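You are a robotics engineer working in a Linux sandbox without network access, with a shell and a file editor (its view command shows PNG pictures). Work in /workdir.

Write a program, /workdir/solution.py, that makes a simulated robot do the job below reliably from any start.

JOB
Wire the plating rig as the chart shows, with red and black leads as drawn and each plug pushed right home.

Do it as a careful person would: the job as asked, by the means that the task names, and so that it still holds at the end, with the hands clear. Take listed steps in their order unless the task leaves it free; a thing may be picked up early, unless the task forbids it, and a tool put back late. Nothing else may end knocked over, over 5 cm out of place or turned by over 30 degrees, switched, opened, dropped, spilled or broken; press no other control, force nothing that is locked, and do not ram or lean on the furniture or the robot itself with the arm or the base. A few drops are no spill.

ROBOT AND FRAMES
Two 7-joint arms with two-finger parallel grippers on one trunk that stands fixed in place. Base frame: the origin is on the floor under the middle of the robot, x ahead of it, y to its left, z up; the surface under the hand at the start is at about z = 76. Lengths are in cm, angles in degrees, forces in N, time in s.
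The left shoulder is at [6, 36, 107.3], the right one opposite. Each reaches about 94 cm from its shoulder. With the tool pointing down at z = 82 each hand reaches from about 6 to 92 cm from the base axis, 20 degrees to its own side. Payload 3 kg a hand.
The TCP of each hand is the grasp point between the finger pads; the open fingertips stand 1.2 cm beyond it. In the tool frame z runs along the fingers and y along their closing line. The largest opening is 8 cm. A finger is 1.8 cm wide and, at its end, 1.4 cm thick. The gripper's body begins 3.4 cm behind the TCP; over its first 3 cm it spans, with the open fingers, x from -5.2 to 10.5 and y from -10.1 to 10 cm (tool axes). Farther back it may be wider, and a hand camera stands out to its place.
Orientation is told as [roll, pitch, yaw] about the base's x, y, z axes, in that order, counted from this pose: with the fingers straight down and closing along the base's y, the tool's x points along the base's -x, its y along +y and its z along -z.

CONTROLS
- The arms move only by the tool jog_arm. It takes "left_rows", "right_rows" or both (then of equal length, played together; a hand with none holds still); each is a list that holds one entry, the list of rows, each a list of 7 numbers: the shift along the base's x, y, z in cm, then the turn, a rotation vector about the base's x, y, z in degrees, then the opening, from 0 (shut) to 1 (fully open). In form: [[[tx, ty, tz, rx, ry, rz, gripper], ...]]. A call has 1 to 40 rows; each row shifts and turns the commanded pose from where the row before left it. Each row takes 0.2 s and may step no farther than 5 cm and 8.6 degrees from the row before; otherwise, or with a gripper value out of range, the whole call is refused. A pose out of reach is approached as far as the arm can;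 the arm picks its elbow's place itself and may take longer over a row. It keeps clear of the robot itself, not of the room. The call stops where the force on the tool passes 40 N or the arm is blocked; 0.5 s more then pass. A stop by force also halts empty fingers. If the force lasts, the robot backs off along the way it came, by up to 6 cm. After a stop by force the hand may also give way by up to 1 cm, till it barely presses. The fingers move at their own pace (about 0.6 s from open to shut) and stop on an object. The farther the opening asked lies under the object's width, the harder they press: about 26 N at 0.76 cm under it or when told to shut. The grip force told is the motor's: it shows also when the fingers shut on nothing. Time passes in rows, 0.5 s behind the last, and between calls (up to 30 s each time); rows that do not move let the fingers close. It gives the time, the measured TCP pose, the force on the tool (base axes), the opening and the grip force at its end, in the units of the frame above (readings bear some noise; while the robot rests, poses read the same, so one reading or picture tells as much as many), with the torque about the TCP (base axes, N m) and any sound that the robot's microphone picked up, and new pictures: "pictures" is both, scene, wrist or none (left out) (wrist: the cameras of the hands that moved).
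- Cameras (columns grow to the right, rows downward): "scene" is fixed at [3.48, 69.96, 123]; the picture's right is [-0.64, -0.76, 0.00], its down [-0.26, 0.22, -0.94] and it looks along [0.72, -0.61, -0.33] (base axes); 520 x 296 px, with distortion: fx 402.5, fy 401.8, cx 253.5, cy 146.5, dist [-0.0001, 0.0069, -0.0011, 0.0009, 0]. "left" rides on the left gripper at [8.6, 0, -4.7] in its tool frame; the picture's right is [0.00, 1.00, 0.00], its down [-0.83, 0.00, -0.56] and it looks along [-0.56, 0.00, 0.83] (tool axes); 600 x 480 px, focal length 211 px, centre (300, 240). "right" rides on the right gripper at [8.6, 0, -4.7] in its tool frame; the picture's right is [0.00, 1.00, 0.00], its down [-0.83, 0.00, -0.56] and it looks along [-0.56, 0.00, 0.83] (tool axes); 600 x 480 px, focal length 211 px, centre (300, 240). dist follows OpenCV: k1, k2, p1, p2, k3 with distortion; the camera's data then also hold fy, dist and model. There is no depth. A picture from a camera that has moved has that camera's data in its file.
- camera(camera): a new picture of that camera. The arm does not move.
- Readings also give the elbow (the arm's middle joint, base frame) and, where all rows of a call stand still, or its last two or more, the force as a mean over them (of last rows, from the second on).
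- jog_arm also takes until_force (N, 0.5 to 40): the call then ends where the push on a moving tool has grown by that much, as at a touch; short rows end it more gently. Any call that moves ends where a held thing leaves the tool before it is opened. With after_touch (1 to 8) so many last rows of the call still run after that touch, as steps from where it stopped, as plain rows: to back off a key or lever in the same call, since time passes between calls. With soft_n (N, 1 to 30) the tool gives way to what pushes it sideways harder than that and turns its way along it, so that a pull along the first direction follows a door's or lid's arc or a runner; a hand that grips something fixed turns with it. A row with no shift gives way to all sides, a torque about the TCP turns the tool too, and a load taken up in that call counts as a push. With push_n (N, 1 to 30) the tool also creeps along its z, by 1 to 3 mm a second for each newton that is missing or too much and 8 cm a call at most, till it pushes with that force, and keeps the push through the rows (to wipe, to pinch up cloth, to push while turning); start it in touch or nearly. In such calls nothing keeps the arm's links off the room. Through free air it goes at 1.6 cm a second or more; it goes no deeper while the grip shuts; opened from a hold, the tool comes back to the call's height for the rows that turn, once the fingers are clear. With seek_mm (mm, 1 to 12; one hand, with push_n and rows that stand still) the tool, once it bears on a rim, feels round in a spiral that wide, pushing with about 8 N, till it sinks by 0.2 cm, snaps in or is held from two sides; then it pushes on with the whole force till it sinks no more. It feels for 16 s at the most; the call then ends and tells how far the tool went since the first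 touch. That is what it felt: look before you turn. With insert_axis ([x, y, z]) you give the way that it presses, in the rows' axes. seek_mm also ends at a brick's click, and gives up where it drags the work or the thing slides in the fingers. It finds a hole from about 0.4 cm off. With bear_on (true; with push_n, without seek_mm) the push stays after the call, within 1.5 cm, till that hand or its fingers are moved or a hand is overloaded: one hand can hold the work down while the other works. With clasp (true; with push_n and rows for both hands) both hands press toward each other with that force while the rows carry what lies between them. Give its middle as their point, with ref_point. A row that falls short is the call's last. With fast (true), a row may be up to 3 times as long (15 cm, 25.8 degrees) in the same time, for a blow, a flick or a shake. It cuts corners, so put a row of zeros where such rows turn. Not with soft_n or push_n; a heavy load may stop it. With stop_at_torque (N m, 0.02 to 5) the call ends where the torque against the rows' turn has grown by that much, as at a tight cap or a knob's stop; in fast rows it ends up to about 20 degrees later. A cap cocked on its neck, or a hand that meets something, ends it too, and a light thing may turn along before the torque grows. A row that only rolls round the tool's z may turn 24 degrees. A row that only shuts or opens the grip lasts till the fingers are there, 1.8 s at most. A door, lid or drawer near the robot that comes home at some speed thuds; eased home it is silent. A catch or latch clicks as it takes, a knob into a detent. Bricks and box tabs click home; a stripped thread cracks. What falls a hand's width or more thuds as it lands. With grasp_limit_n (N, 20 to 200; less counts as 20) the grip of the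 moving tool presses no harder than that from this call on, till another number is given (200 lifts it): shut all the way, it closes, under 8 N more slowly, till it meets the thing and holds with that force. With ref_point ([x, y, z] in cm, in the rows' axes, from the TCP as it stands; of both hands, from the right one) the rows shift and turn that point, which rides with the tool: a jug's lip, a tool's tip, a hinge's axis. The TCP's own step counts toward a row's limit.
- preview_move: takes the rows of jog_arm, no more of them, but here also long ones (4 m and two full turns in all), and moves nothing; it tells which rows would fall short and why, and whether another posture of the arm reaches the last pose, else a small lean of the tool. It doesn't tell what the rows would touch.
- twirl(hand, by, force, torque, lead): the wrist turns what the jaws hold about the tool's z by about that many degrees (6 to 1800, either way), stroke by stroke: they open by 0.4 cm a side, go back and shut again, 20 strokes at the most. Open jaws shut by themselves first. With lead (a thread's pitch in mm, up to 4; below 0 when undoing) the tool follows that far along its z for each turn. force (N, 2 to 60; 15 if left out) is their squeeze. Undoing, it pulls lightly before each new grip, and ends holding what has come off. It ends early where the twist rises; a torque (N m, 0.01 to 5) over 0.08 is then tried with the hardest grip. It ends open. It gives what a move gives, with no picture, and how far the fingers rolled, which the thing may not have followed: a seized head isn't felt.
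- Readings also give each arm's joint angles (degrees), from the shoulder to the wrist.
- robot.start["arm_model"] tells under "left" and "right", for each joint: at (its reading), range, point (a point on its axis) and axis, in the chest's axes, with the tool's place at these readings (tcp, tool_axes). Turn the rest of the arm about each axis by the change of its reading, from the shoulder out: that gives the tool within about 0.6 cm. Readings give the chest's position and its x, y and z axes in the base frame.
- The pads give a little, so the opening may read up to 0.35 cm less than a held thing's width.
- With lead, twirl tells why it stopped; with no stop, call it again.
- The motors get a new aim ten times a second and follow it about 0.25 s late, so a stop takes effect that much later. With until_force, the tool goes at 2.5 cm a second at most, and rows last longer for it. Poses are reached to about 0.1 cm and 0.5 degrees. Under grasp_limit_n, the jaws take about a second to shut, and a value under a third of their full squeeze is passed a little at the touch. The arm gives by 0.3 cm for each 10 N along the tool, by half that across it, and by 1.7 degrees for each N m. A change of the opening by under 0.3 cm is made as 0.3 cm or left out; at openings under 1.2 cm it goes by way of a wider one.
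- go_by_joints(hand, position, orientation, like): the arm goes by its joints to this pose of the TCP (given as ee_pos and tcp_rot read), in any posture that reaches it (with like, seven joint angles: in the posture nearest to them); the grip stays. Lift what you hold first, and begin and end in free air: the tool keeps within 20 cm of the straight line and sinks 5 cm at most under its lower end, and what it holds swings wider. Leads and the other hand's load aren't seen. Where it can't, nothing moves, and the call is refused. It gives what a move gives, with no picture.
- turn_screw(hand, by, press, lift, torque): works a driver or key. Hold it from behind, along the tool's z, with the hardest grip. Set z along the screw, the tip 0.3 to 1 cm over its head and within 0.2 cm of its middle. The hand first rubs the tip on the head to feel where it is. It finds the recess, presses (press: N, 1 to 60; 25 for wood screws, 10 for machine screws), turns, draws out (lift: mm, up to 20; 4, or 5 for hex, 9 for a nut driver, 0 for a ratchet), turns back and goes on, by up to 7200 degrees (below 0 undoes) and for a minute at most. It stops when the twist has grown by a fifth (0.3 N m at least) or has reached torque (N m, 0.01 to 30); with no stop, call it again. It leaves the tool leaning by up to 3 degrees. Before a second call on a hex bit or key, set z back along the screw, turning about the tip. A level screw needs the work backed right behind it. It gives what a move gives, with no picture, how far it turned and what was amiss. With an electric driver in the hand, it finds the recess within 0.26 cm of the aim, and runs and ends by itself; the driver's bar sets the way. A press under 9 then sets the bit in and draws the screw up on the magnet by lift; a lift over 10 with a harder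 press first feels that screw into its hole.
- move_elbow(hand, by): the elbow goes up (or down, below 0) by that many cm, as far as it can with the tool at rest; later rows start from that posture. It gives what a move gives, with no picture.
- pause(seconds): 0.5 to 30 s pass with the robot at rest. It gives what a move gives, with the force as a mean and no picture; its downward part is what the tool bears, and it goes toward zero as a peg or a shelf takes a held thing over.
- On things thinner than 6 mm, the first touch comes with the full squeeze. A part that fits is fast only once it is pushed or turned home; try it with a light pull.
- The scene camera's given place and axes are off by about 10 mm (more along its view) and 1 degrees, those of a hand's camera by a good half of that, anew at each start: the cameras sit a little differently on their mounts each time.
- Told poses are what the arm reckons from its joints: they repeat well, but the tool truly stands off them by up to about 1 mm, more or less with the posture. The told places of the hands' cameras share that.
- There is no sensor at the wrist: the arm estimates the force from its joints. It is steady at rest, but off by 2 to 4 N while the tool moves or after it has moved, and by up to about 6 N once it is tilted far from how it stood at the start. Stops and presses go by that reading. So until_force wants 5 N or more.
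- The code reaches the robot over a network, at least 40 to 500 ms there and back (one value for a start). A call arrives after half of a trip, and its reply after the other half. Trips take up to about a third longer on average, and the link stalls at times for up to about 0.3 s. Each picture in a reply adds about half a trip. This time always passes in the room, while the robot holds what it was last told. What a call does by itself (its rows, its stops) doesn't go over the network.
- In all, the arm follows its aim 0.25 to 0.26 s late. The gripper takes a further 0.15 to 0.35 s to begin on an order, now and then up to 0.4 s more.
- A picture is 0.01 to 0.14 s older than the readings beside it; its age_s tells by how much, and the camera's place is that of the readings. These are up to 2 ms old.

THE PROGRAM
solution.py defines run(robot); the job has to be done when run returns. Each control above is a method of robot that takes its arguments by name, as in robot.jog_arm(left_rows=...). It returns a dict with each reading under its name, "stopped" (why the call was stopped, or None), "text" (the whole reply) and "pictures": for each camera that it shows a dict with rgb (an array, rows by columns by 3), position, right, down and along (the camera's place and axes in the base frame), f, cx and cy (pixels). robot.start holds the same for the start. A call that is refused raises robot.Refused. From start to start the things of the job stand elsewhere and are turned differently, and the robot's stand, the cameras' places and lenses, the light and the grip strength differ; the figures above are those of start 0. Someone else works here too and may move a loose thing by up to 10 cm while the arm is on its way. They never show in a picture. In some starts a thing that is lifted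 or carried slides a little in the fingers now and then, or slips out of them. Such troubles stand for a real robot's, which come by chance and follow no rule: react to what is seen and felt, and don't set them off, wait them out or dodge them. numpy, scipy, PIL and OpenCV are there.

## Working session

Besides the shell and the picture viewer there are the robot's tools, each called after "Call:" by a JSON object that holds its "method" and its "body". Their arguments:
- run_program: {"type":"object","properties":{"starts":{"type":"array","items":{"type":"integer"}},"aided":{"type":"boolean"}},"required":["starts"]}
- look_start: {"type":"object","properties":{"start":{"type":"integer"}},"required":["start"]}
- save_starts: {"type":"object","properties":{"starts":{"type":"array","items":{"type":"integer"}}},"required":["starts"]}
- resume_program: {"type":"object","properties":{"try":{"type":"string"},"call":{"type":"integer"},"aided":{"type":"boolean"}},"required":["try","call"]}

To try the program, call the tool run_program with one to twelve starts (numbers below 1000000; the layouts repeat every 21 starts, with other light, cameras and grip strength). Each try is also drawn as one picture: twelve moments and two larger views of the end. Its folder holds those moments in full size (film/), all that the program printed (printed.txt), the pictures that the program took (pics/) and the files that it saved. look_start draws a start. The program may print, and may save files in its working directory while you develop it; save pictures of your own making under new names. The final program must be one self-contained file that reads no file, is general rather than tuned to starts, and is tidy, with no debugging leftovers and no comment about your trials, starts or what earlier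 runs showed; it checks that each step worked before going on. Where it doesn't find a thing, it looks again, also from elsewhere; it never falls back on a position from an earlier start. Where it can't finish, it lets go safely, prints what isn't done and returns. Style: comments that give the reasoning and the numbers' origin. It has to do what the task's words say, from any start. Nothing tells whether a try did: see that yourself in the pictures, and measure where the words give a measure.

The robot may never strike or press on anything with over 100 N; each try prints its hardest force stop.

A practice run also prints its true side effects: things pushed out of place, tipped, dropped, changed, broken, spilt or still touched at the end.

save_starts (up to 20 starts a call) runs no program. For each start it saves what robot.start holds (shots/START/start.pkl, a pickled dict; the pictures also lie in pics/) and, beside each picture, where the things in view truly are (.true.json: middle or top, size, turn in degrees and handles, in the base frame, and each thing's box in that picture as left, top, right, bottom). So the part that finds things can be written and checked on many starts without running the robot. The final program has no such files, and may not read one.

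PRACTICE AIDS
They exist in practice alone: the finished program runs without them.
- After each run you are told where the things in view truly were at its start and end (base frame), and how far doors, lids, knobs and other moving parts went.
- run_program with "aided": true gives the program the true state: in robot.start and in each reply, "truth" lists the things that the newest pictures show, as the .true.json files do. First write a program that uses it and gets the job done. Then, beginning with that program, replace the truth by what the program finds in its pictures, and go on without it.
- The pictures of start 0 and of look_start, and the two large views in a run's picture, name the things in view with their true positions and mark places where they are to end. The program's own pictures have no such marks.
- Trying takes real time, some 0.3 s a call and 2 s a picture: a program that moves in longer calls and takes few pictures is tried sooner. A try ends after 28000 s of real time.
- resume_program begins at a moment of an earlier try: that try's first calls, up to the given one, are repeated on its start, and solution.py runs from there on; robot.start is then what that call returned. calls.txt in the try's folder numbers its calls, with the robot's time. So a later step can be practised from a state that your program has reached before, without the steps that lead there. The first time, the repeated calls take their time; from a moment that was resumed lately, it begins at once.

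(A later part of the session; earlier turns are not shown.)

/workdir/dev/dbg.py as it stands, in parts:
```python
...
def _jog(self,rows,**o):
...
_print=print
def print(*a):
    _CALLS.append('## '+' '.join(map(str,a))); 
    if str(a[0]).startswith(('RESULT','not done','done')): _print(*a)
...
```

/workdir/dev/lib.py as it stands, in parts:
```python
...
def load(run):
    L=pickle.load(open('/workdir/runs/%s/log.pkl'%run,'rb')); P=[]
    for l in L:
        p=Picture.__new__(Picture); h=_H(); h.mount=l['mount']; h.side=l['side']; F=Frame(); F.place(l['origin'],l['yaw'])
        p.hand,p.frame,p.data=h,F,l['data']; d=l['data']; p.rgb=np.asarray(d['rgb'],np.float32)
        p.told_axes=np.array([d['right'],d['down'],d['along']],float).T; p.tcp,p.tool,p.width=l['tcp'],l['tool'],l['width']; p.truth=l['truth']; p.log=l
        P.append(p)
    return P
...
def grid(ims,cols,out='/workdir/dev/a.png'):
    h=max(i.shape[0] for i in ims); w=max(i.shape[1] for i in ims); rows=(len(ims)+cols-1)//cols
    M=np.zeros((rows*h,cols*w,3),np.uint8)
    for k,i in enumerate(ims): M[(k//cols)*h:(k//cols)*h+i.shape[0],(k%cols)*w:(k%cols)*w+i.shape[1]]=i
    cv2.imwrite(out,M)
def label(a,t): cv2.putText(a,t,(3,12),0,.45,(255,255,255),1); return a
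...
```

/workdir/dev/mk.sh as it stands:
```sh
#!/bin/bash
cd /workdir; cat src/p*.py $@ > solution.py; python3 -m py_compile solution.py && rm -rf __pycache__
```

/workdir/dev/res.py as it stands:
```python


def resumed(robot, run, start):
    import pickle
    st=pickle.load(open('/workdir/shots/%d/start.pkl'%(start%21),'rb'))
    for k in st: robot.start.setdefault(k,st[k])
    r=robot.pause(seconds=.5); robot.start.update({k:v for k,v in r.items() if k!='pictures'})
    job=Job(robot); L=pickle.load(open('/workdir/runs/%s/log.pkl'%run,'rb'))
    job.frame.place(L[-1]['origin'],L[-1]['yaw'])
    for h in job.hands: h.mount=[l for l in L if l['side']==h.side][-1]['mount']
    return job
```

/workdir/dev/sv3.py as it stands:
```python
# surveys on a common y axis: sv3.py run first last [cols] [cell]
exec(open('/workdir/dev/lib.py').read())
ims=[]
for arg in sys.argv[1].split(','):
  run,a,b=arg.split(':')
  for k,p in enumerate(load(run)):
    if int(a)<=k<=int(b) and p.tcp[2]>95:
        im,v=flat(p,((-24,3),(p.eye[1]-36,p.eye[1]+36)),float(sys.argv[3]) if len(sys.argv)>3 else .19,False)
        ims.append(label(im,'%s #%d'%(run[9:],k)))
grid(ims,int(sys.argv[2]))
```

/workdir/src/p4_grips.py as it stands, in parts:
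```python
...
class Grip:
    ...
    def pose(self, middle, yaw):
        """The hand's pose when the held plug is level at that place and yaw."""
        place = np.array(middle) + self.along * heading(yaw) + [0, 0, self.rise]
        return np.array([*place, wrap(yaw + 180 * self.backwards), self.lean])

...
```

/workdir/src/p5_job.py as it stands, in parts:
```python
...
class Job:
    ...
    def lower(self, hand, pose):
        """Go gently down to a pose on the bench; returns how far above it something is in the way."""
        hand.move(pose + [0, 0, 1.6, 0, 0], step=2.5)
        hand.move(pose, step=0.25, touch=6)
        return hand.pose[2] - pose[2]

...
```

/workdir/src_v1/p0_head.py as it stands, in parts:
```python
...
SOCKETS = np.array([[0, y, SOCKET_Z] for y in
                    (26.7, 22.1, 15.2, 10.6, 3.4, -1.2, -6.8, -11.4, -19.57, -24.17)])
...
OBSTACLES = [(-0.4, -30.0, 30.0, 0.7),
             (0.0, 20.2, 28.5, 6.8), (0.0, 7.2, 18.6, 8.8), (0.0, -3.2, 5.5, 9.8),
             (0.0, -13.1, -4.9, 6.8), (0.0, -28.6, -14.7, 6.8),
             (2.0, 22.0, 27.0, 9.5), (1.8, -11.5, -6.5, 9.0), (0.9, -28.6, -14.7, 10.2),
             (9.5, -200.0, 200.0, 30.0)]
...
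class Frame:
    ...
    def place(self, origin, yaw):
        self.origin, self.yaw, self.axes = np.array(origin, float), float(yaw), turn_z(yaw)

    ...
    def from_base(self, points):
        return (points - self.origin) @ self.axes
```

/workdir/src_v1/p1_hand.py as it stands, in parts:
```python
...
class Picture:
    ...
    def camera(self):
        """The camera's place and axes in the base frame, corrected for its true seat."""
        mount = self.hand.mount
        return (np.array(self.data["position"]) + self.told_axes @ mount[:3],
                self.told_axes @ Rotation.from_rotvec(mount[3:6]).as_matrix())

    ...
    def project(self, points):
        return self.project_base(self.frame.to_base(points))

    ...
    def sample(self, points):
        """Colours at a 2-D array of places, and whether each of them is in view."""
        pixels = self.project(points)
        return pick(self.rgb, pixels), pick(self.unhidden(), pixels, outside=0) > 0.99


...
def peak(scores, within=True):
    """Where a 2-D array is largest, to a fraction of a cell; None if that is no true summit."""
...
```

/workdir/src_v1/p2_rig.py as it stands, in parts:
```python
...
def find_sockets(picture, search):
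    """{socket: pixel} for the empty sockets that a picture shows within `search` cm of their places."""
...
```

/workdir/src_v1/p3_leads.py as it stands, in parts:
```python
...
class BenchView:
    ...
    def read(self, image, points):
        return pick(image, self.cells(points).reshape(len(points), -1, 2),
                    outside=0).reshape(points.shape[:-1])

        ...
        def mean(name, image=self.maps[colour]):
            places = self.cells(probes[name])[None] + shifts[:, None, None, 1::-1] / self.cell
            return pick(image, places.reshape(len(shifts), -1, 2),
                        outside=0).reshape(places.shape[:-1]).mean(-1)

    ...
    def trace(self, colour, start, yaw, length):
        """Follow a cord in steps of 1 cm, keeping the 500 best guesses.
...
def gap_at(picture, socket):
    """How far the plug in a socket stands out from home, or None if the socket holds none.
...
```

```bash
cd /workdir; for s in 20 2; do grep '##' runs/012_start$s/trace.txt | grep -v 'heads\|laying\|ends:' | cut -c4-90 | tr '\n' '|' | sed 's/|taking/\ntaking/g'; echo; echo; done; grep -A22 'taking.*to 8' runs/012_start20/trace.txt | tail -12 | sed 's/stopped in row/STOP/; s/F changed by as much as was asked; the comm[a-z]*//' | cut -c1-260
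```

```text
rig at [78.94 -7.02 76.14], yaw 0.26; 65 sightings, 0.16 px [np.float64(-0.2), np.float|raking the black plug at (-7.4, 22.9)|raking the red plug at (-4.0, 26.2)|raking the red plug at (-4.7, -20.9)
taking the red plug at (-11.2, -21.1) -102 right 15.0 to 8|touch at 0.96|pushed to -0.04|gap 8 0.16
taking the red plug at (-8.8, 12.0) 72 right -15.0 to 5|touch at 1.37|seek to 0.4|pushed to -0.14|gap 5 -0.04|handing over the black plug at (-9.5, 37.7) -90 left 0.0 [-11.5 -13.1   1.6 -75.   22. 
taking the black plug at (-11.1, -14.4) -76 right 0.0 to 9|touch at 1.61|seek to 0.68|pushed to 0.52|pushed to -0.5|gap 9 0.08
taking the black plug at (-12.0, 7.0) 74 right 15.0 to 7|touch at 1.38|seek to 0.56|pushed to 0.04|gap 7 -0.28|handing over the black plug at (-13.2, 40.7) -90 left 0.0 [-11.5   6.3   1.6 -75.   22.
taking the black plug at (-11.3, 5.1) -76 right 0.0 to 6|touch at 0.82|pushed to -0.46|gap 6 0.04
taking the black plug at (-12.4, 24.8) 80 right 0.0 to 3|touch at 0.3|pushed to -0.26|gap 3 0.12
taking the red plug at (-16.9, 43.7) -88 left 0.0 to 4|touch at 0.57|pushed to -0.4|gap 4 -0.32
taking the red plug at (-14.0, 34.8) 82 left 0.0 to 0|touch at 1.6|seek to 0.62|pushed to 0.13|gap 0 -0.28
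taking the red plug at (-4.1, 35.1) -84 left 0.0 to 2|touch at 0.69|pushed to -0.33|gap 2 -0.28
taking the red plug at (-8.2, 46.7) 72 left 0.0 to 1|touch at 1.17|seek to 0.59|pushed to 0.2|trouble: the left hand fell short of its goal|handing over the red plug at (-9.7, 21.7) 2 left 0.0 [-11.3  44.9   1.7  75.    0. ]
taking the red plug at (-11.4, 44.9) 74 left 0.0 to 1|touch at 1.41|seek to 0.48|pushed to -0.03|gap 1 -0.44|gap 0 -0.44|gap 1 -0.44|gap 2 -0.44|gap 3 0.36|pushed to 0.39|pushed to 0.38|gap 3 0.32|pushed to 0.34|pushed to 0.32|gap 3 0.24|pushed to 0.24|pushed to 0.23|gap 4 -0.4|gap 5 -0.52|gap 6 -0.52|gap 7 -0.32|gap 8 -0.52|gap 9 0.32|pushed to 0.31|pushed to -0.77|gap 9 -0.56|RESULT 1110111111|

rig at [78.96  3.11 76.13], yaw 0.03; 60 sightings, 0.16 px [np.float64(-0.07), np.floa|raking the red plug at (-8.2, 14.8)|raking the black plug at (-5.2, 25.1)|raking the red plug at (-3.2, -25.8)|handing over the red plug at (-12.9, -25.9) -108 left 15.0 [-11.5 -12.5   1.6 -75.   22
taking the red plug at (-11.2, -13.8) -72 right 0.0 to 8|touch at 1.61|seek to 0.61|pushed to 0.12|gap 8 -0.16|raking the red plug at (-7.2, 12.0)
taking the red plug at (-11.6, 12.6) 82 right 0.0 to 5|touch at 1.44|seek to 0.45|pushed to -0.07|gap 5 -0.12|handing over the black plug at (-12.9, 40.6) -92 left 0.0 [-11.5 -13.1   1.6 -75.   22.
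taking the black plug at (-11.2, -14.7) -74 right 0.0 to 9|touch at 1.72|seek to 0.61|pushed to 0.3|pushed to -0.2|gap 9 -0.4
taking the black plug at (-13.2, 7.3) 78 right 0.0 to 7|touch at 1.45|seek to 0.51|pushed to -0.01|gap 7 -0.4|handing over the black plug at (-6.9, 34.9) -90 left 0.0 [-11.3   5.5   1.7 -75.    0. 
taking the black plug at (-11.2, 4.9) -76 left 0.0 to 6|touch at 0.56|pushed to 0.36|pushed to -0.22|gap 6 -0.48
taking the black plug at (-10.2, 24.4) 76 left -15.0 to 3|touch at 1.22|seek to 0.41|pushed to 0.37|pushed to 0.1|gap 3 -0.08
taking the red plug at (-9.8, 37.6) -90 left 0.0 to 4|touch at 1.31|seek to 0.28|pushed to -0.21|gap 4 -0.36
taking the red plug at (-9.9, 35.1) 76 left 0.0 to 0|touch at 1.02|seek to 0.48|pushed to 0.3|pushed to -0.33|gap 0 -0.52
taking the red plug at (-16.5, 43.4) -90 left 0.0 to 2|touch at 1.06|seek to 0.24|pushed to -0.28|gap 2 -0.56
taking the red plug at (-13.6, 47.1) 84 left 0.0 to 1|touch at 0.27|pushed to -0.3|gap 1 -0.48|gap 0 -0.52|gap 1 -0.52|gap 2 -0.52|gap 3 -0.28|gap 4 -0.52|gap 5 -0.56|gap 6 -0.48|gap 7 -0.56|gap 8 -0.56|gap 9 -0.56|RESULT 1111111111|

right n1 {} -> [-4.75, -19.52, 4.69, -0.06, 22.1] w1.17 F[-0.9, 2.0, 0.8] t247.0  ['inhand 1.02 0.06 -1.03']
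right n10 {'until_force': 7} -> [-3.36, -19.51, 4.61, -0.06, 22.1] w1.17 F[1.4, 2.1, 3.4] t249.4 STOP 8 (right hand):  ['inhand 1.03 0.04 -0.95']
## touch at 0.96
right n14 {'until_force': 20} -> [-2.36, -19.52, 4.6, -0.06, 22.1] w1.17 F[-1.2, 3.0, 2.7] t252.5 STOP 12 (right hand):  ['inhand 1.03 0.05 -0.94']
## pushed to -0.04
right n3 {} -> [-2.33, -19.59, 4.52, -0.06, 22.1] w2.55 F[0.5, 2.6, 1.5] t254.0  
right n5 {} -> [-4.31, -19.6, 12.48, -0.06, 22.1] w2.55 F[-0.5, 2.6, 0.8] t255.7  
right n8 {} -> [-2.01, -26.96, 13.12, -59.86, -0.1] w2.55 F[-0.5, 2.8, 2.1] t258.0  
look right #29
## gap 8 0.16
right n8 {} -> [-7.03, -1.57, 22.04, 0.14, -0.1] w2.55 F[0.2, 2.3, -0.2] t260.6  
look right #30
```

```bash
cd /workdir; grep '##' runs/012_start0/trace.txt | grep -v 'heads\|laying' | cut -c4-190 | tr '\n' '|' | sed 's/|taking/\ntaking/g; s/|ends/\nends/g' | cut -c1-700; python3 dev/sv3.py 012_start0:26:200 4 0.19
```

```text
rig at [78.98  3.03 75.98], yaw 0.04; 59 sightings, 0.12 px [np.float64(0.1), np.float64(0.01)]|raking the black plug at (-10.6, 25.1)|raking the red plug at (-10.2, 14.4)|raking the red plug at (-2.4, 15.4)|raking the red plug at (-9.4, 15.8)
ends: r(-8.0,38.0) -86 s1.55 c1.00 o0.0, r(-16.7,44.0) -90 s1.58 c0.00 o0.0, r(-10.9,35.2) -100 s1.55 c1.00 o0.0, b(-7.4,-6.7) -88 s1.32 c0.00 o0.0, b(-9.6,33.4) 98 s1.24 c0.55 o0.0, b(-1|raking the black plug at (-7.4, -6.7)
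ends: r(-8.0,38.0) -86 s1.57 c1.00 o0.0, r(-10.9,35.3) -100 s1.55 c1.00 o0.0, r(-16.6,43.8) -90 s1.52 c0.00 o0.0, b(-12.1,-7.0) -94 s1.36 c0.00 o0.0, b(-13.1,40.8) -90 s1.33 c0.06 o0.0, b|handing over the black plug at (-12.1, -7.0) -94 left 0.0 [-11.5 -17.1   1.6 -75.   22. ]
ends: b(-11.4,-18.3) -78 s1.39 c0.00 o0.0, b(-10.2,20.5) 78 s1.04 c0.00 o0.0
taking the black plug at (-11.4, -18.3) -78 right 0.0 to 9|touch at 1.59|seek to 0.49|pushed to -0.06|gap 9 -0.04
taking the black plug at (-11.4, 7.3) 76 right 0.0 to 7|touch at 0.69|pushed to 0.08|gap 7 -0.04
ends: r(-8.0,38.0) -86 s1.56 c1.00 o0.0, r(-10.8,35.2) -100 s1.56 c1.00 o0.0, b(-13.2,40.8) -90 s1.31 c0.10 o0.0, r(-16.6,43.8) -90 s1.35 c0.00 o0.0, r(-5.5,75.1) 90 s1.31 c1.00 o0.0|handing over the red plug at (-16.6, 43.8) -90 left 0.0 [-11.5  -4.5   1.6 -75.   22. ]
ends: r(-11.4,-5.6) -74 s1.47 c0.00 o0.0
taking the red plug at (-11.4, -5.6) -74 right 0.0 to 8|touch at 0.29|pushed to -0.29|gap 8 -0.08
taking the red plug at (-13.9, 11.9) 84 right 0.0 to 5|touch at 0.54|pushed to -0.08|gap 5 -0.08
ends: r(-8.0,38.1) -86 s1.54 c1.00 o0.0, r(-10.9,35.2) -100 s1.50 c1.00 o0.0, b(-13.1,40.7) -92 s1.23 c0.00 o0.0, r(-5.5,75.1) 90 s1.30 c1.00 o0.0
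taking the black plug at (-13.1, 40.7) -92 left 0.0 to 6|touch at 1.47|seek to 0.44|pushed to -0.05|gap 6 -0.0
taking the black plug at (-12.4, 25.0) 80 left 0.0 to 3|touch at 1.77|seek to 0.82|pushed to 0.73|pushed to 0.0|gap 3 0.12
ends: r(-8.1,38.0) -86 s1.57 c1.00 o0.0, r(-10.8,35.2) -102 s1.55 c1.00 o0.0, r(-5.5,75.1) 90 s1.37 c1.00 o0.0|handing over the red plug at (-8.1, 38.0) -86 left 0.0 [-11.3  17.7   1.7 -75.    0. ]
ends: r(-11.8,16.7) -74 s1.51 c0.00 o0.0, r(-11.0,34.8) -96 s1.33 c1.00 o0.0
taking the red plug at (-11.8, 16.7) -74 left 0.0 to 4|touch at 1.17|seek to 0.46|pushed to -0.06|gap 4 -0.08|handing over the red plug at (-9.2, 37.3) 86 left 0.0 [-11.3  33.1   1.7  75.    0. ]
taking the red plug at (-11.4, 33.6) 76 left 0.0 to 0|touch at 1.68|seek to 0.61|pushed to 0.56|pushed to -0.44|gap 0 0.36|pushed to 0.3|pushed to -0.33|gap 0 -0.24
ends: r(-10.2,28.2) 156 s1.52 c0.16 o0.0, r(-1.6,54.1) 98 s1.48 c0.28 o0.0|trouble: no loose red lead is to be seen
ends: r(-1.6,54.1) 98 s1.53 c0.95 o0.0, r(-10.1,28.1) 152 s1.56 c1.00 o0.0|trouble: no loose red lead is to be seen
ends: r(-10.1,28.4) 162 s1.55 c0.00 o0.0, r(-1.6,54.1) 98 s1.48 c0.55 o0.0|trouble: no loose red lead is to be seen
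ends: r(-1.6,54.1) 98 s1.49 c0.28 o0.0, r(-10.1,28.3) 158 s1.36 c0.18 o0.0|trouble: no loose red lead is to be seen
ends: r(-1.6,54.1) 98 s1.44 c0.16 o0.0, r(-10.1,28.1) 154 s1.50 c0.91 o0.0|trouble: no loose red lead is to be seen
ends: r(-10.1,28.4) 162 s1.40 c0.00 o0.0, r(-1.6,54.1) 98 s1.35 c0.35 o0.0|trouble: no loose red lead is to be seen
ends: r(-10.1,28.2) 156 s1.51 c0.30 o0.0, r(-1.6,54.0) 98 s1.47 c0.43 o0.0
taking the red plug at (-1.6, 54.0) 98 left -15.0 to 2|touch at 1.43|seek to 0.67|pushed to 0.15|gap 2 -0.24|trouble: the other end of the lead in POWER SUPPLY PLUS is not to be seen|trouble: the other end of the lead in POWER SUPPLY PLUS is not to be seen|trouble: the other end of the lead in POWER SUPPLY PLUS is not to be seen|trouble: the other end of the lead in POWER SUPPLY PLUS is not to be seen|trouble: the other end of the lead in POWER SUPPLY PLUS is not to be seen|trouble: the other end of the lead in POWER SUPPLY PLUS is not to be seen|trouble: the other end of the lead in POWER SUPPLY PLUS is not to be seen|trouble: the other end of the lead in POWER SUPPLY PLUS is not to be seen
```

View /workdir/dev/a.png

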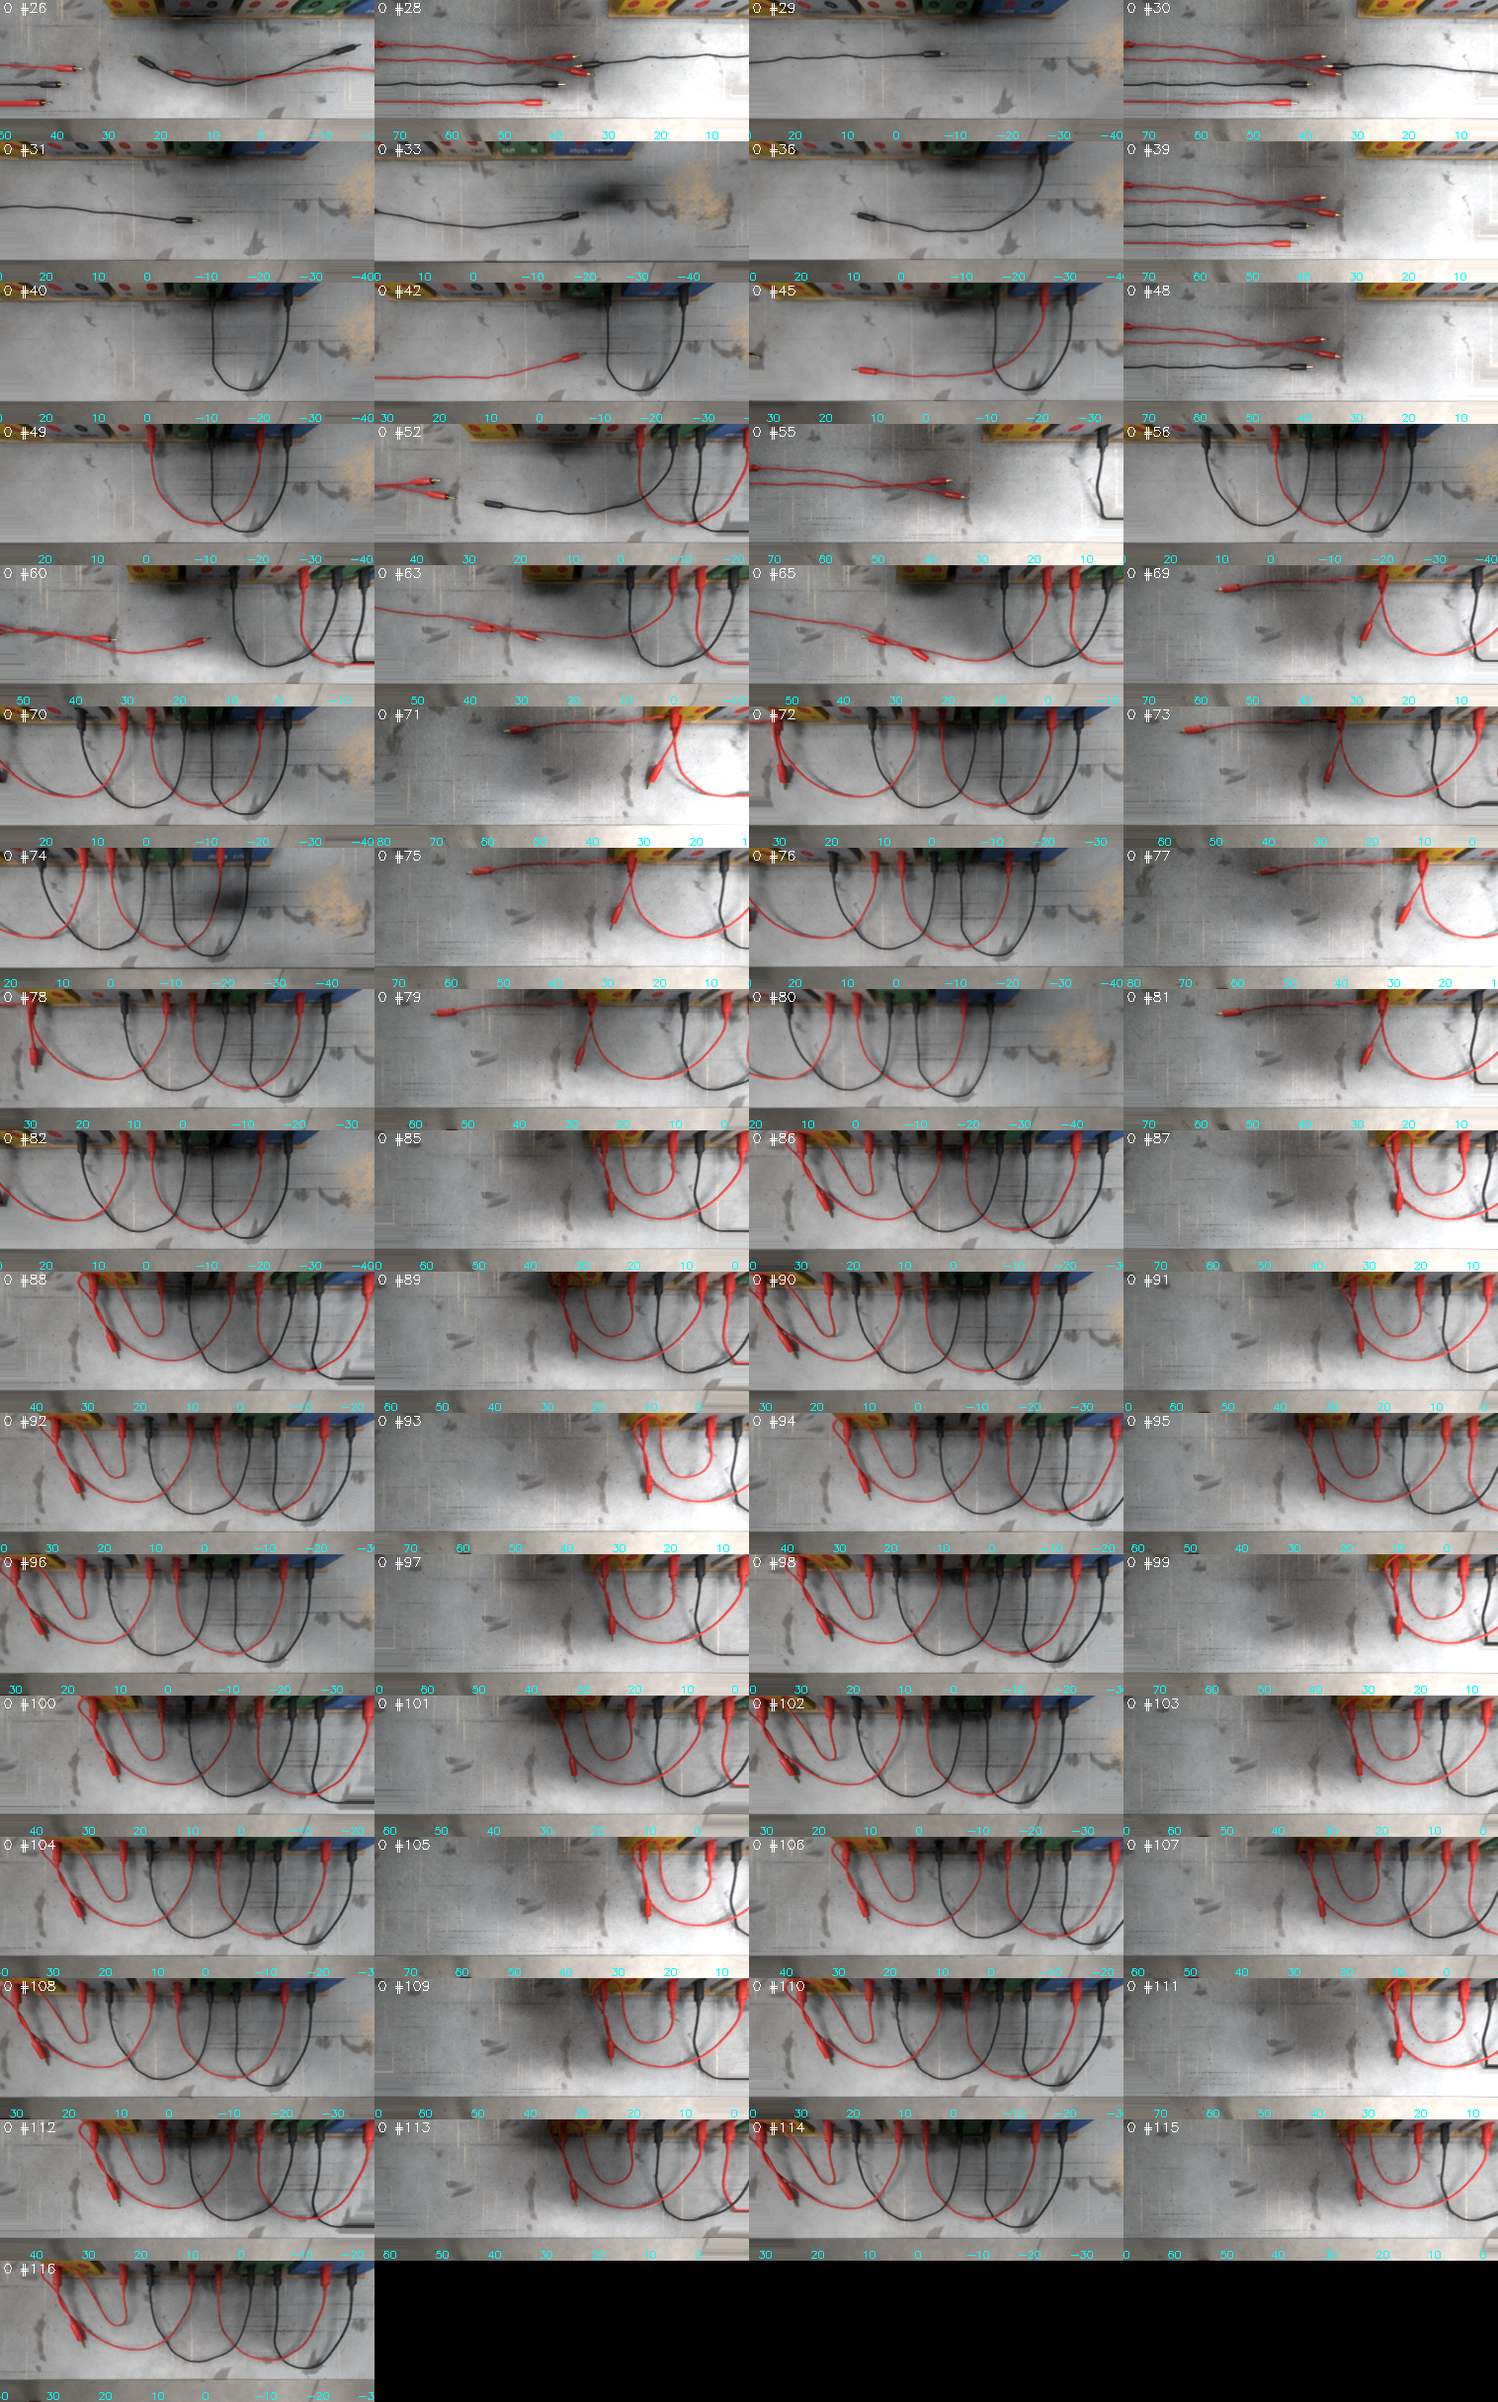

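```bash
cd /workdir; cat > dev/fc.py <<'EOF'
exec(open('/workdir/dev/lib.py').read())
P=load(sys.argv[1]); ims=[]
g=np.stack(np.meshgrid([0.0],np.arange(30,-30,-.06),np.arange(10.5,-.5,-.06),indexing='ij'),-1)[0].transpose(1,0,2)
for k in map(int,sys.argv[2].split(',')):
    rgb,vis=P[k].sample(g); a=np.clip(rgb*vis[...,None]*1.5,0,255).astype(np.uint8)[...,::-1].copy()
    ims.append(label(a,'#%d %s'%(k,np.round(P[k].eye,0))))
grid(ims,2)
EOF
grep -n 'look' runs/012_start2/trace.txt | tail -32 | tr '\n' ' '; python3 dev/fc.py 012_start2 0,4,2,6,9,44,60,66,68,72
```

```text
286:look left #46 290:look left #47 302:look left #48 306:look left #49 324:look left #50 327:look left #51 330:look left #52 350:look left #53 353:look left #54 355:look left #55 359:look left #56 377:look left #57 380:look left #58 383:look left #59 403:look left #60 406:look left #61 408:look left #62 412:look left #63 430:look left #64 433:look left #65 436:look left #66 452:look left #67 455:look left #68 458:look left #69 461:look left #70 464:look left #71 467:look left #72 470:look left #73 473:look left #74 476:look left #75 480:look right #76 483:look right #77 
```

View /workdir/dev/a.png

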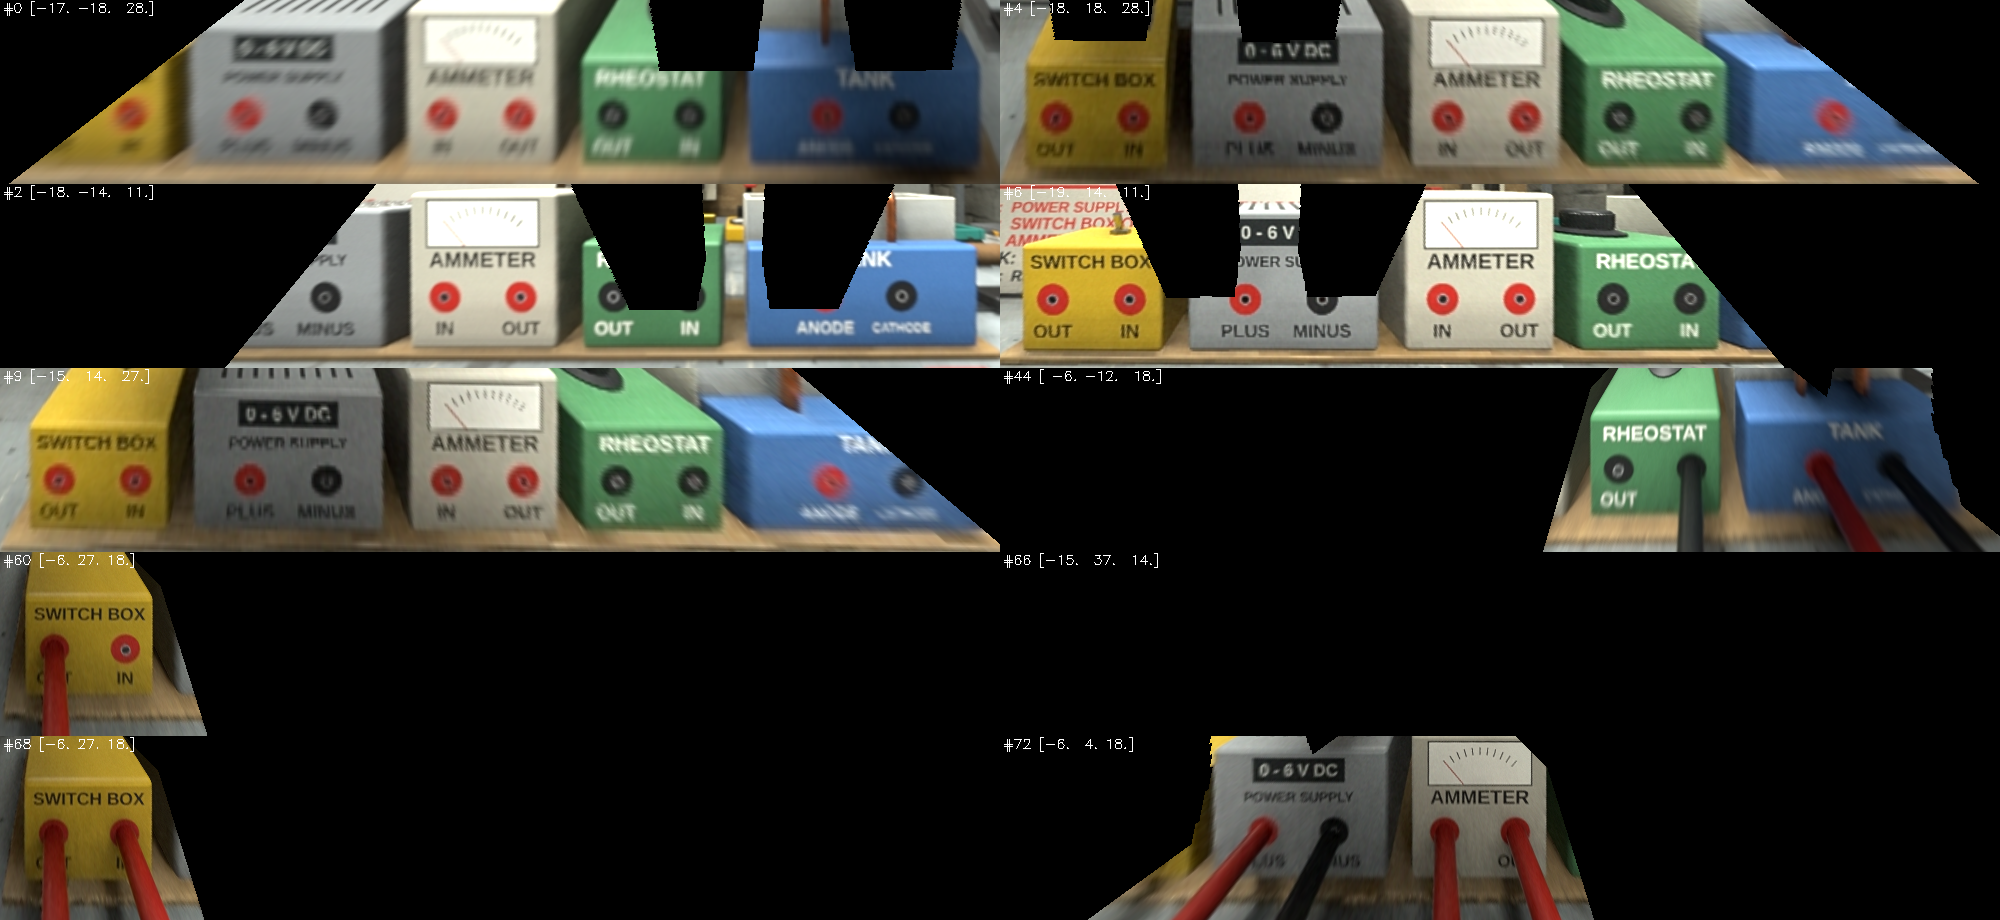

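```bash
cd /workdir; cat > dev/callno.py <<'EOF'
import sys
n=0
for l in open('/workdir/runs/%s/trace.txt'%sys.argv[1]):
    if not l.startswith('##'): n+=1
    elif sys.argv[2] in l: print(n,l.strip()[:100])
EOF
python3 dev/callno.py 012_start20 'seek to'; sed -n '140,152p' runs/012_start20/calls.txt | cut -c1-150
cat > dev/e7.py <<'EOF'

def run(robot):
    job=resumed(robot,'012_start20',20); hand=job.right; hand.opening=0
    r=robot.camera(camera='right')
    def show():
        r=hand.reading; T=r.get('truth') or []
        P=sorted([job.frame.from_base(np.array(t['centre'])) for t in T if t['name'].endswith('plug')],key=lambda c:c[1])
        _print(np.round(hand.pose[:3],2),r['right_force'],[round(c[0],2) for c in P[:3]],[l for l in r['text'].split('\n') if 'sound' in l.lower() or 'heard' in l.lower()])
    show()
    for i in range(16):
        hand._jog([[0.1,0,0,0,0,0]]+[[0]*6]*2); show()
EOF
dev/mk.sh dev/res.py dev/e7.py dev/dbg.py
```

```text
154 ## seek to 0.4
191 ## seek to 0.68
211 ## seek to 0.56
305 ## seek to 0.62
344 ## seek to 0.59
379 ## seek to 0.48
140 258.2 s camera
141 260.6 s jog_arm
142 260.8 s camera
143 263.8 s jog_arm
144 264.0 s camera
145 265.1 s jog_arm
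146 266.5 s jog_arm
147 268.4 s jog_arm
148 270.1 s jog_arm
149 271.8 s jog_arm
150 274.5 s jog_arm
151 276.0 s jog_arm
152 276.9 s jog_arm
```

Call:
{"method": "resume_program", "body": {"try": "012_start20", "call": 191, "aided": true}}

```text
start 20: the program ran to its end; ended at 379 s after 18 calls; force stops 0; side effects: pl black4 b is still touched; picture: runs/013_start20/film.png
truly, at the start (base frame, cm): red lead middle [62.3, -12.0, 76.3]; red plug middle [62.9, 8.2, 76.6], turned 178.0 degrees; red plug middle [61.9, -32.2, 76.6], turned -1.0 degrees; black lead middle [65.7, -5.2, 76.3]; black plug middle [66.0, 15.0, 76.6], turned 175.0 degrees; black plug middle [65.4, -25.4, 76.6], turned 3.0 degrees; red lead middle [75.1, -0.7, 76.4]; red plug middle [75.1, 19.5, 76.6], turned -180.0 degrees; red plug middle [76.7, -20.8, 76.6], turned 7.0 degrees; black lead middle [71.7, -4.0, 76.3]; black plug middle [71.7, 16.2, 76.6], turned 176.0 degrees; black plug middle [71.7, -24.2, 76.6], turned 4.0 degrees; red lead middle [75.4, -9.8, 76.3]; red plug middle [76.3, 10.0, 76.6], turned -171.0 degrees; red plug middle [74.8, -29.6, 76.6], turned 12.0 degrees; plating rig middle [82.8, -7.0, 81.1], turned -90.0 degrees
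truly, at the end (base frame, cm): red lead middle [61.9, 56.9, 76.3]; red plug middle [62.0, 77.1, 76.6], turned 180.0 degrees; red plug middle [61.9, 36.7, 76.7], turned 1.0 degrees; black lead middle [65.7, 54.2, 76.3]; black plug middle [65.6, 74.4, 76.6], turned 172.0 degrees; black plug middle [65.6, 34.0, 76.7], turned 19.0 degrees; red lead middle [72.9, 48.3, 76.3]; red plug middle [72.0, 68.4, 76.6], turned 180.0 degrees; red plug middle [74.9, 28.2, 76.7], turned 7.0 degrees; black lead middle [66.7, -18.7, 77.5]; black plug middle [66.9, 0.3, 76.7], turned -17.0 degrees; black plug middle [78.1, -31.1, 79.8], turned -91.0 degrees; red lead middle [68.0, -17.7, 77.8]; red plug middle [78.0, -8.2, 79.8], turned -89.0 degrees; red plug middle [78.1, -26.6, 79.8], turned 102.0 degrees; caliper jaw middle [86.1, -44.3, 77.0], slid to -0.0 (shut 0.0, open 13.0)
truly, parts that move: caliper jaw slides from 0 (shut) to 130 (open) mm: -0 at the start, -0 to -0 on the way, -0 at the end
[ -3.07 -24.1    4.63] [-1.1, 3.0, 1.6] [np.float64(-1.95), np.float64(-1.33), np.float64(-1.25)] []
[ -3.07 -24.1    4.63] [-4.0, 2.2, 2.3] [np.float64(-1.95), np.float64(-1.33), np.float64(-1.25)] []
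[ -3.06 -24.1    4.64] [-8.2, 2.6, 3.3] [np.float64(-1.95), np.float64(-1.33), np.float64(-1.25)] []
[ -3.06 -24.1    4.64] [-11.0, 1.9, 4.0] [np.float64(-1.95), np.float64(-1.33), np.float64(-1.25)] []
[ -3.04 -24.1    4.64] [-14.6, 2.2, 4.6] [np.float64(-1.95), np.float64(-1.33), np.float64(-1.25)] []
[ -3.03 -24.1    4.64] [-15.1, 2.2, 4.7] [np.float64(-1.95), np.float64(-1.33), np.float64(-1.25)] []
[ -2.97 -24.12   4.65] [-17.4, 2.0, 5.3] [np.float64(-1.85), np.float64(-1.33), np.float64(-1.25)] []
[ -2.94 -24.13   4.65] [-18.5, 2.0, 5.6] [np.float64(-1.85), np.float64(-1.33), np.float64(-1.25)] []
[ -2.89 -24.09   4.66] [-19.7, 1.3, 5.9] [np.float64(-1.75), np.float64(-1.33), np.float64(-1.25)] []
[ -2.87 -24.09   4.66] [-21.3, 1.1, 6.4] [np.float64(-1.75), np.float64(-1.33), np.float64(-1.25)] []
[ -2.36 -24.12   4.6 ] [-9.2, 2.8, 3.2] [np.float64(-1.25), np.float64(-1.23), np.float64(-1.15)] ['heard: snap']
[ -2.35 -24.12   4.6 ] [-14.6, 2.1, 5.4] [np.float64(-1.25), np.float64(-1.23), np.float64(-1.15)] []
[ -2.35 -24.12   4.6 ] [-14.4, 2.1, 5.3] [np.float64(-1.25), np.float64(-1.23), np.float64(-1.15)] []
[ -2.34 -24.12   4.6 ] [-18.7, 2.6, 6.4] [np.float64(-1.25), np.float64(-1.23), np.float64(-1.15)] []
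[ -2.33 -24.12   4.59] [-21.5, 1.8, 7.0] [np.float64(-1.25), np.float64(-1.23), np.float64(-1.15)] []
[ -2.19 -24.12   4.54] [-19.9, 2.1, 5.5] [np.float64(-1.05), np.float64(-1.13), np.float64(-1.05)] []
[ -2.   -24.15   4.46] [-17.4, 1.7, 4.2] [np.float64(-0.95), np.float64(-0.93), np.float64(-0.95)] []
troubles 0 rakes 0 relays 0 seeks 0
```

```bash
cd /workdir; cat >> src/p2_rig.py <<'EOF'


class Labels:
    """The names on the five instruments.  Plugs never hide them, so they tell where the rig
    has slid to: it stands loose, and gives way at about the force that a plug needs."""

    CELL, SLACK = 0.08, 22      # the rig is looked for within 22 cells of its last place

    def __init__(self, pictures):
        self.grids, self.looks = [], []
        margin = self.SLACK * self.CELL
        for _, right, left, _ in OBSTACLES[1:6]:
            grid = np.stack(np.meshgrid([0.0], np.arange(right + 0.4 - margin, left - 0.4 + margin, self.CELL),
                                        np.arange(5.0 - margin, 6.5 + margin, self.CELL), indexing="ij"), -1)[0]
            inner = grid[self.SLACK:-self.SLACK, self.SLACK:-self.SLACK]
            look = np.zeros(inner.shape[:2], np.float32)
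            for picture in pictures:
                rgb, visible = picture.sample(inner)
                grey = rgb.mean(-1)
                # The nearer pictures are the sharper ones.
                weight = visible.all() / np.sum((inner[0, 0] - picture.eye) ** 2)
                look += weight * (grey - grey.mean()) / (grey.std() + 1)
            self.grids.append(grid)
            self.looks.append(look * 1e4)

    def follow(self, picture):
        """Move the rig's frame to where a picture shows the rig."""
        frame, places, pixels = picture.frame, [], []
        for grid, look in zip(self.grids, self.looks):
            rgb, visible = picture.sample(grid)
            match = cv2.matchTemplate(rgb.mean(-1), look, cv2.TM_CCOEFF_NORMED)
            seen = cv2.matchTemplate(np.float32(visible), np.ones_like(look), cv2.TM_CCORR)
            match[seen < look.size - 0.5] = 0
            best = peak(match)
            if best is not None and match.max() > 0.7:
                places.append(grid.mean((0, 1)))
                pixels.append(picture.project(places[-1] + [0, *(best - self.SLACK) * self.CELL]))
        if not places:
            return
        origin, yaw = frame.origin, frame.yaw

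        def misses(change):
            frame.place(origin + [*change[:2], 0], yaw + change[2])
            # A pixel's error is about 0.3; a slide of 5 mm or 0.7 degrees would be a large one.
            return np.r_[(picture.project(np.array(places)) - pixels).ravel() / 0.3,
                         change / [0.5, 0.5, 0.7]]

        misses(least_squares(misses, np.zeros(3), loss="soft_l1", f_scale=2.0).x)
        return len(places)
EOF
cat > dev/trk.py <<'EOF'
exec(open('/workdir/dev/lib.py').read())
for run in sys.argv[1].split(','):
    P=load(run); F=P[9].frame; o0,y0=F.origin.copy(),F.yaw
    for p in P:
        p.frame=F; p.hand.mount=[q for q in P if q.hand.side==p.hand.side][-1].log['mount']
    L=Labels(P[:8]); tr=open('/workdir/runs/%s/trace.txt'%run).read().split('\n'); out=[]
    for k,p in enumerate(P[8:],8):
        nxt=tr[p.log['call']+1]
        if p.tcp[2]>95 or nxt.startswith('## gap'):
            n=L.follow(p)
            if nxt.startswith('## gap'):
                s=int(nxt.split()[2]); T=[F.from_base(np.array(t['centre'])) for t in p.truth if t['name'].endswith('plug')]
                c=min(T,key=lambda c:np.linalg.norm(c-SOCKETS[s])); g=gap_at(p,s)
                out.append('[s%d n%s gap %s true %.2f dy %.2f E%s]'%(s,n,g and round(g,2),-1.3-c[0],c[1]-SOCKETS[s,1],list(find_sockets(p,.5))))
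            elif k<30 or len(sys.argv)>2: out.append('n%s %.2f %.2f %.2f'%(n,*(F.origin-o0)[:2],F.yaw-y0))
    print(run,' | '.join(out),'\n',F.origin-o0,F.yaw-y0)
EOF
python3 dev/trk.py 012_start20,012_start2,012_start3
```

```text
012_start20 n2 0.23 -0.09 0.02 | n4 -0.01 -0.04 0.10 | n2 0.21 -0.03 0.05 | n4 -0.04 -0.01 0.08 | n2 0.24 -0.02 0.16 | n4 0.00 -0.02 0.08 | n2 0.24 -0.07 0.08 | n4 -0.04 -0.05 0.09 | n2 0.24 -0.07 0.06 | n4 -0.00 -0.07 0.08 | n2 0.21 -0.06 0.09 | n4 -0.02 -0.04 0.07 | n1 0.16 -0.06 -0.01 | n5 -0.22 -0.01 0.05 | n1 0.11 0.01 -0.09 | n5 -0.20 -0.02 0.09 | [s8 n1 gap -0.08 true -0.14 dy 0.18 E[8, 9]] | [s5 n1 gap -0.08 true -0.11 dy 0.14 E[4, 5, 6, 7]] | [s9 nNone gap -0.52 true -0.48 dy 0.10 E[]] | [s7 n2 gap 0.8 true -0.11 dy 0.22 E[6, 7]] | [s6 n1 gap -0.08 true -0.13 dy 0.13 E[6]] | [s3 n1 gap -0.08 true -0.11 dy 0.08 E[2, 3, 4]] | [s4 n1 gap -0.04 true -0.10 dy 0.16 E[2, 4, 5]] | [s0 nNone gap -0.24 true -0.30 dy 0.13 E[0, 1]] | [s2 n1 gap -0.04 true -0.14 dy 0.07 E[1, 2, 3]] | [s1 nNone gap -0.04 true -0.08 dy 0.13 E[0, 1]] | [s0 nNone gap -0.08 true -0.05 dy 0.13 E[0, 1]] | [s1 nNone gap -0.04 true -0.08 dy 0.13 E[0, 1]] | [s2 n2 gap -0.04 true -0.07 dy 0.14 E[2, 3]] | [s3 n1 gap -0.08 true -0.15 dy 0.15 E[2, 3, 4]] | [s3 n1 gap -0.08 true -0.13 dy 0.12 E[2, 3, 4]] | [s3 n1 gap -0.08 true -0.14 dy 0.14 E[2, 3, 4]] | [s4 n1 gap -0.0 true -0.07 dy 0.13 E[4, 5]] | [s5 n1 gap -0.04 true -0.05 dy 0.13 E[4, 5, 6]] | [s6 n1 gap -0.12 true -0.18 dy 0.11 E[6, 7]] | [s7 nNone gap -0.08 true -0.14 dy 0.11 E[7]] | [s8 n1 gap -0.08 true -0.07 dy 0.12 E[8, 9]] | [s9 nNone gap -0.08 true -0.13 dy 0.12 E[9]] | [s9 nNone gap -0.96 true -1.13 dy 0.11 E[]] 
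 [ 0.30360123 -0.11686498  0.        ] 0.2902837123007438
012_start2 nNone 0.00 0.00 0.00 | n4 0.04 -0.16 -0.09 | nNone 0.04 -0.16 -0.09 | n4 0.03 -0.13 -0.06 | nNone 0.03 -0.13 -0.06 | n4 0.04 -0.11 -0.12 | nNone 0.04 -0.11 -0.12 | n4 0.11 0.02 -0.09 | nNone 0.11 0.02 -0.09 | n4 0.08 0.03 -0.04 | nNone 0.08 0.03 -0.04 | n4 0.03 0.03 -0.11 | n1 0.03 -0.00 -0.11 | n3 0.03 -0.11 -0.05 | n1 -0.01 0.10 -0.04 | n3 0.16 0.05 0.10 | n3 0.09 0.04 0.09 | [s8 nNone gap -0.04 true 0.10 dy -0.08 E[8, 9]] | [s5 n2 gap -0.0 true 0.04 dy 0.05 E[4, 5, 6, 7]] | [s9 nNone gap -0.2 true -0.16 dy -0.07 E[8, 9]] | [s7 n1 gap -0.04 true 0.13 dy -0.04 E[6, 7]] | [s6 n2 gap -0.0 true 0.21 dy -0.06 E[4, 5, 6]] | [s3 n1 gap 0.36 true 0.33 dy -0.15 E[1, 2, 3]] | [s4 n1 gap -0.04 true 0.08 dy -0.06 E[2, 4, 5]] | [s0 nNone gap -0.4 true -0.24 dy 0.01 E[]] | [s2 n1 gap -0.0 true 0.10 dy -0.01 E[1, 2]] | [s1 nNone gap -0.12 true -0.06 dy -0.05 E[0, 1]] | [s0 nNone gap -0.12 true -0.05 dy -0.05 E[0, 1]] | [s1 nNone gap -0.12 true -0.06 dy -0.05 E[0, 1]] | [s2 n1 gap -0.04 true 0.07 dy 0.14 E[2]] | [s3 n1 gap 0.28 true 0.28 dy -0.02 E[2, 3]] | [s4 n1 gap -0.04 true 0.07 dy 0.06 E[4, 5]] | [s5 n1 gap -0.0 true 0.10 dy 0.04 E[4, 5]] | [s6 n2 gap 0.04 true 0.13 dy 0.01 E[5, 6]] | [s7 n1 gap -0.0 true 0.11 dy -0.04 E[6, 7]] | [s8 nNone gap -0.0 true 0.11 dy -0.07 E[8, 9]] | [s9 nNone gap -0.04 true 0.11 dy -0.07 E[9]] 
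 [0.55740898 0.02490885 0.        ] -0.05947609632108662
012_start3 nNone 0.00 0.00 0.00 | n4 0.03 -0.05 -0.09 | nNone 0.03 -0.05 -0.09 | n4 -0.00 -0.05 -0.04 | nNone -0.00 -0.05 -0.04 | n4 0.03 -0.01 -0.05 | nNone 0.03 -0.01 -0.05 | n4 0.02 -0.06 -0.08 | nNone 0.02 -0.06 -0.08 | n4 -0.02 -0.01 -0.06 | n1 -0.01 0.07 -0.07 | n3 -0.06 -0.10 -0.01 | n1 0.03 0.11 -0.05 | n3 -0.03 -0.03 0.09 | n3 -0.05 -0.02 -0.00 | [s8 n1 gap -0.08 true 0.04 dy 0.03 E[8, 9]] | [s5 n1 gap -0.0 true 0.11 dy -0.03 E[3, 4, 5]] | [s9 nNone gap -0.04 true 0.07 dy -0.01 E[8, 9]] | [s7 n1 gap -0.08 true 0.06 dy 0.10 E[6, 7]] | [s6 n1 gap -0.04 true 0.12 dy 0.00 E[4, 5]] | [s3 nNone gap -0.04 true 0.07 dy 0.07 E[1, 2, 3]] | [s4 n1 gap -0.04 true 0.11 dy -0.02 E[2, 4]] | [s0 nNone gap 1.12 true 1.24 dy 0.12 E[]] | [s2 n1 gap -0.08 true 0.06 dy 0.07 E[1, 2]] | [s1 nNone gap -0.16 true 0.02 dy -0.12 E[1]] | [s0 nNone gap -0.12 true 0.02 dy -0.12 E[0]] | [s1 nNone gap 0.8 true 0.02 dy -0.12 E[1]] | [s2 n1 gap -0.0 true 0.09 dy 0.10 E[2]] | [s3 nNone gap 0.04 true 0.09 dy 0.10 E[2, 3]] | [s4 n1 gap -0.04 true 0.11 dy -0.00 E[4, 5]] | [s5 n1 gap -0.04 true 0.11 dy 0.03 E[4, 5]] | [s6 n1 gap -0.0 true 0.12 dy 0.00 E[6]] | [s7 n1 gap -0.08 true 0.11 dy 0.01 E[]] | [s8 nNone gap -0.04 true 0.09 dy -0.02 E[8, 9]] | [s9 nNone gap 0.04 true 0.09 dy -0.02 E[9]] 
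 [0.19898695 0.0045611  0.        ] -0.1498982617391006
```

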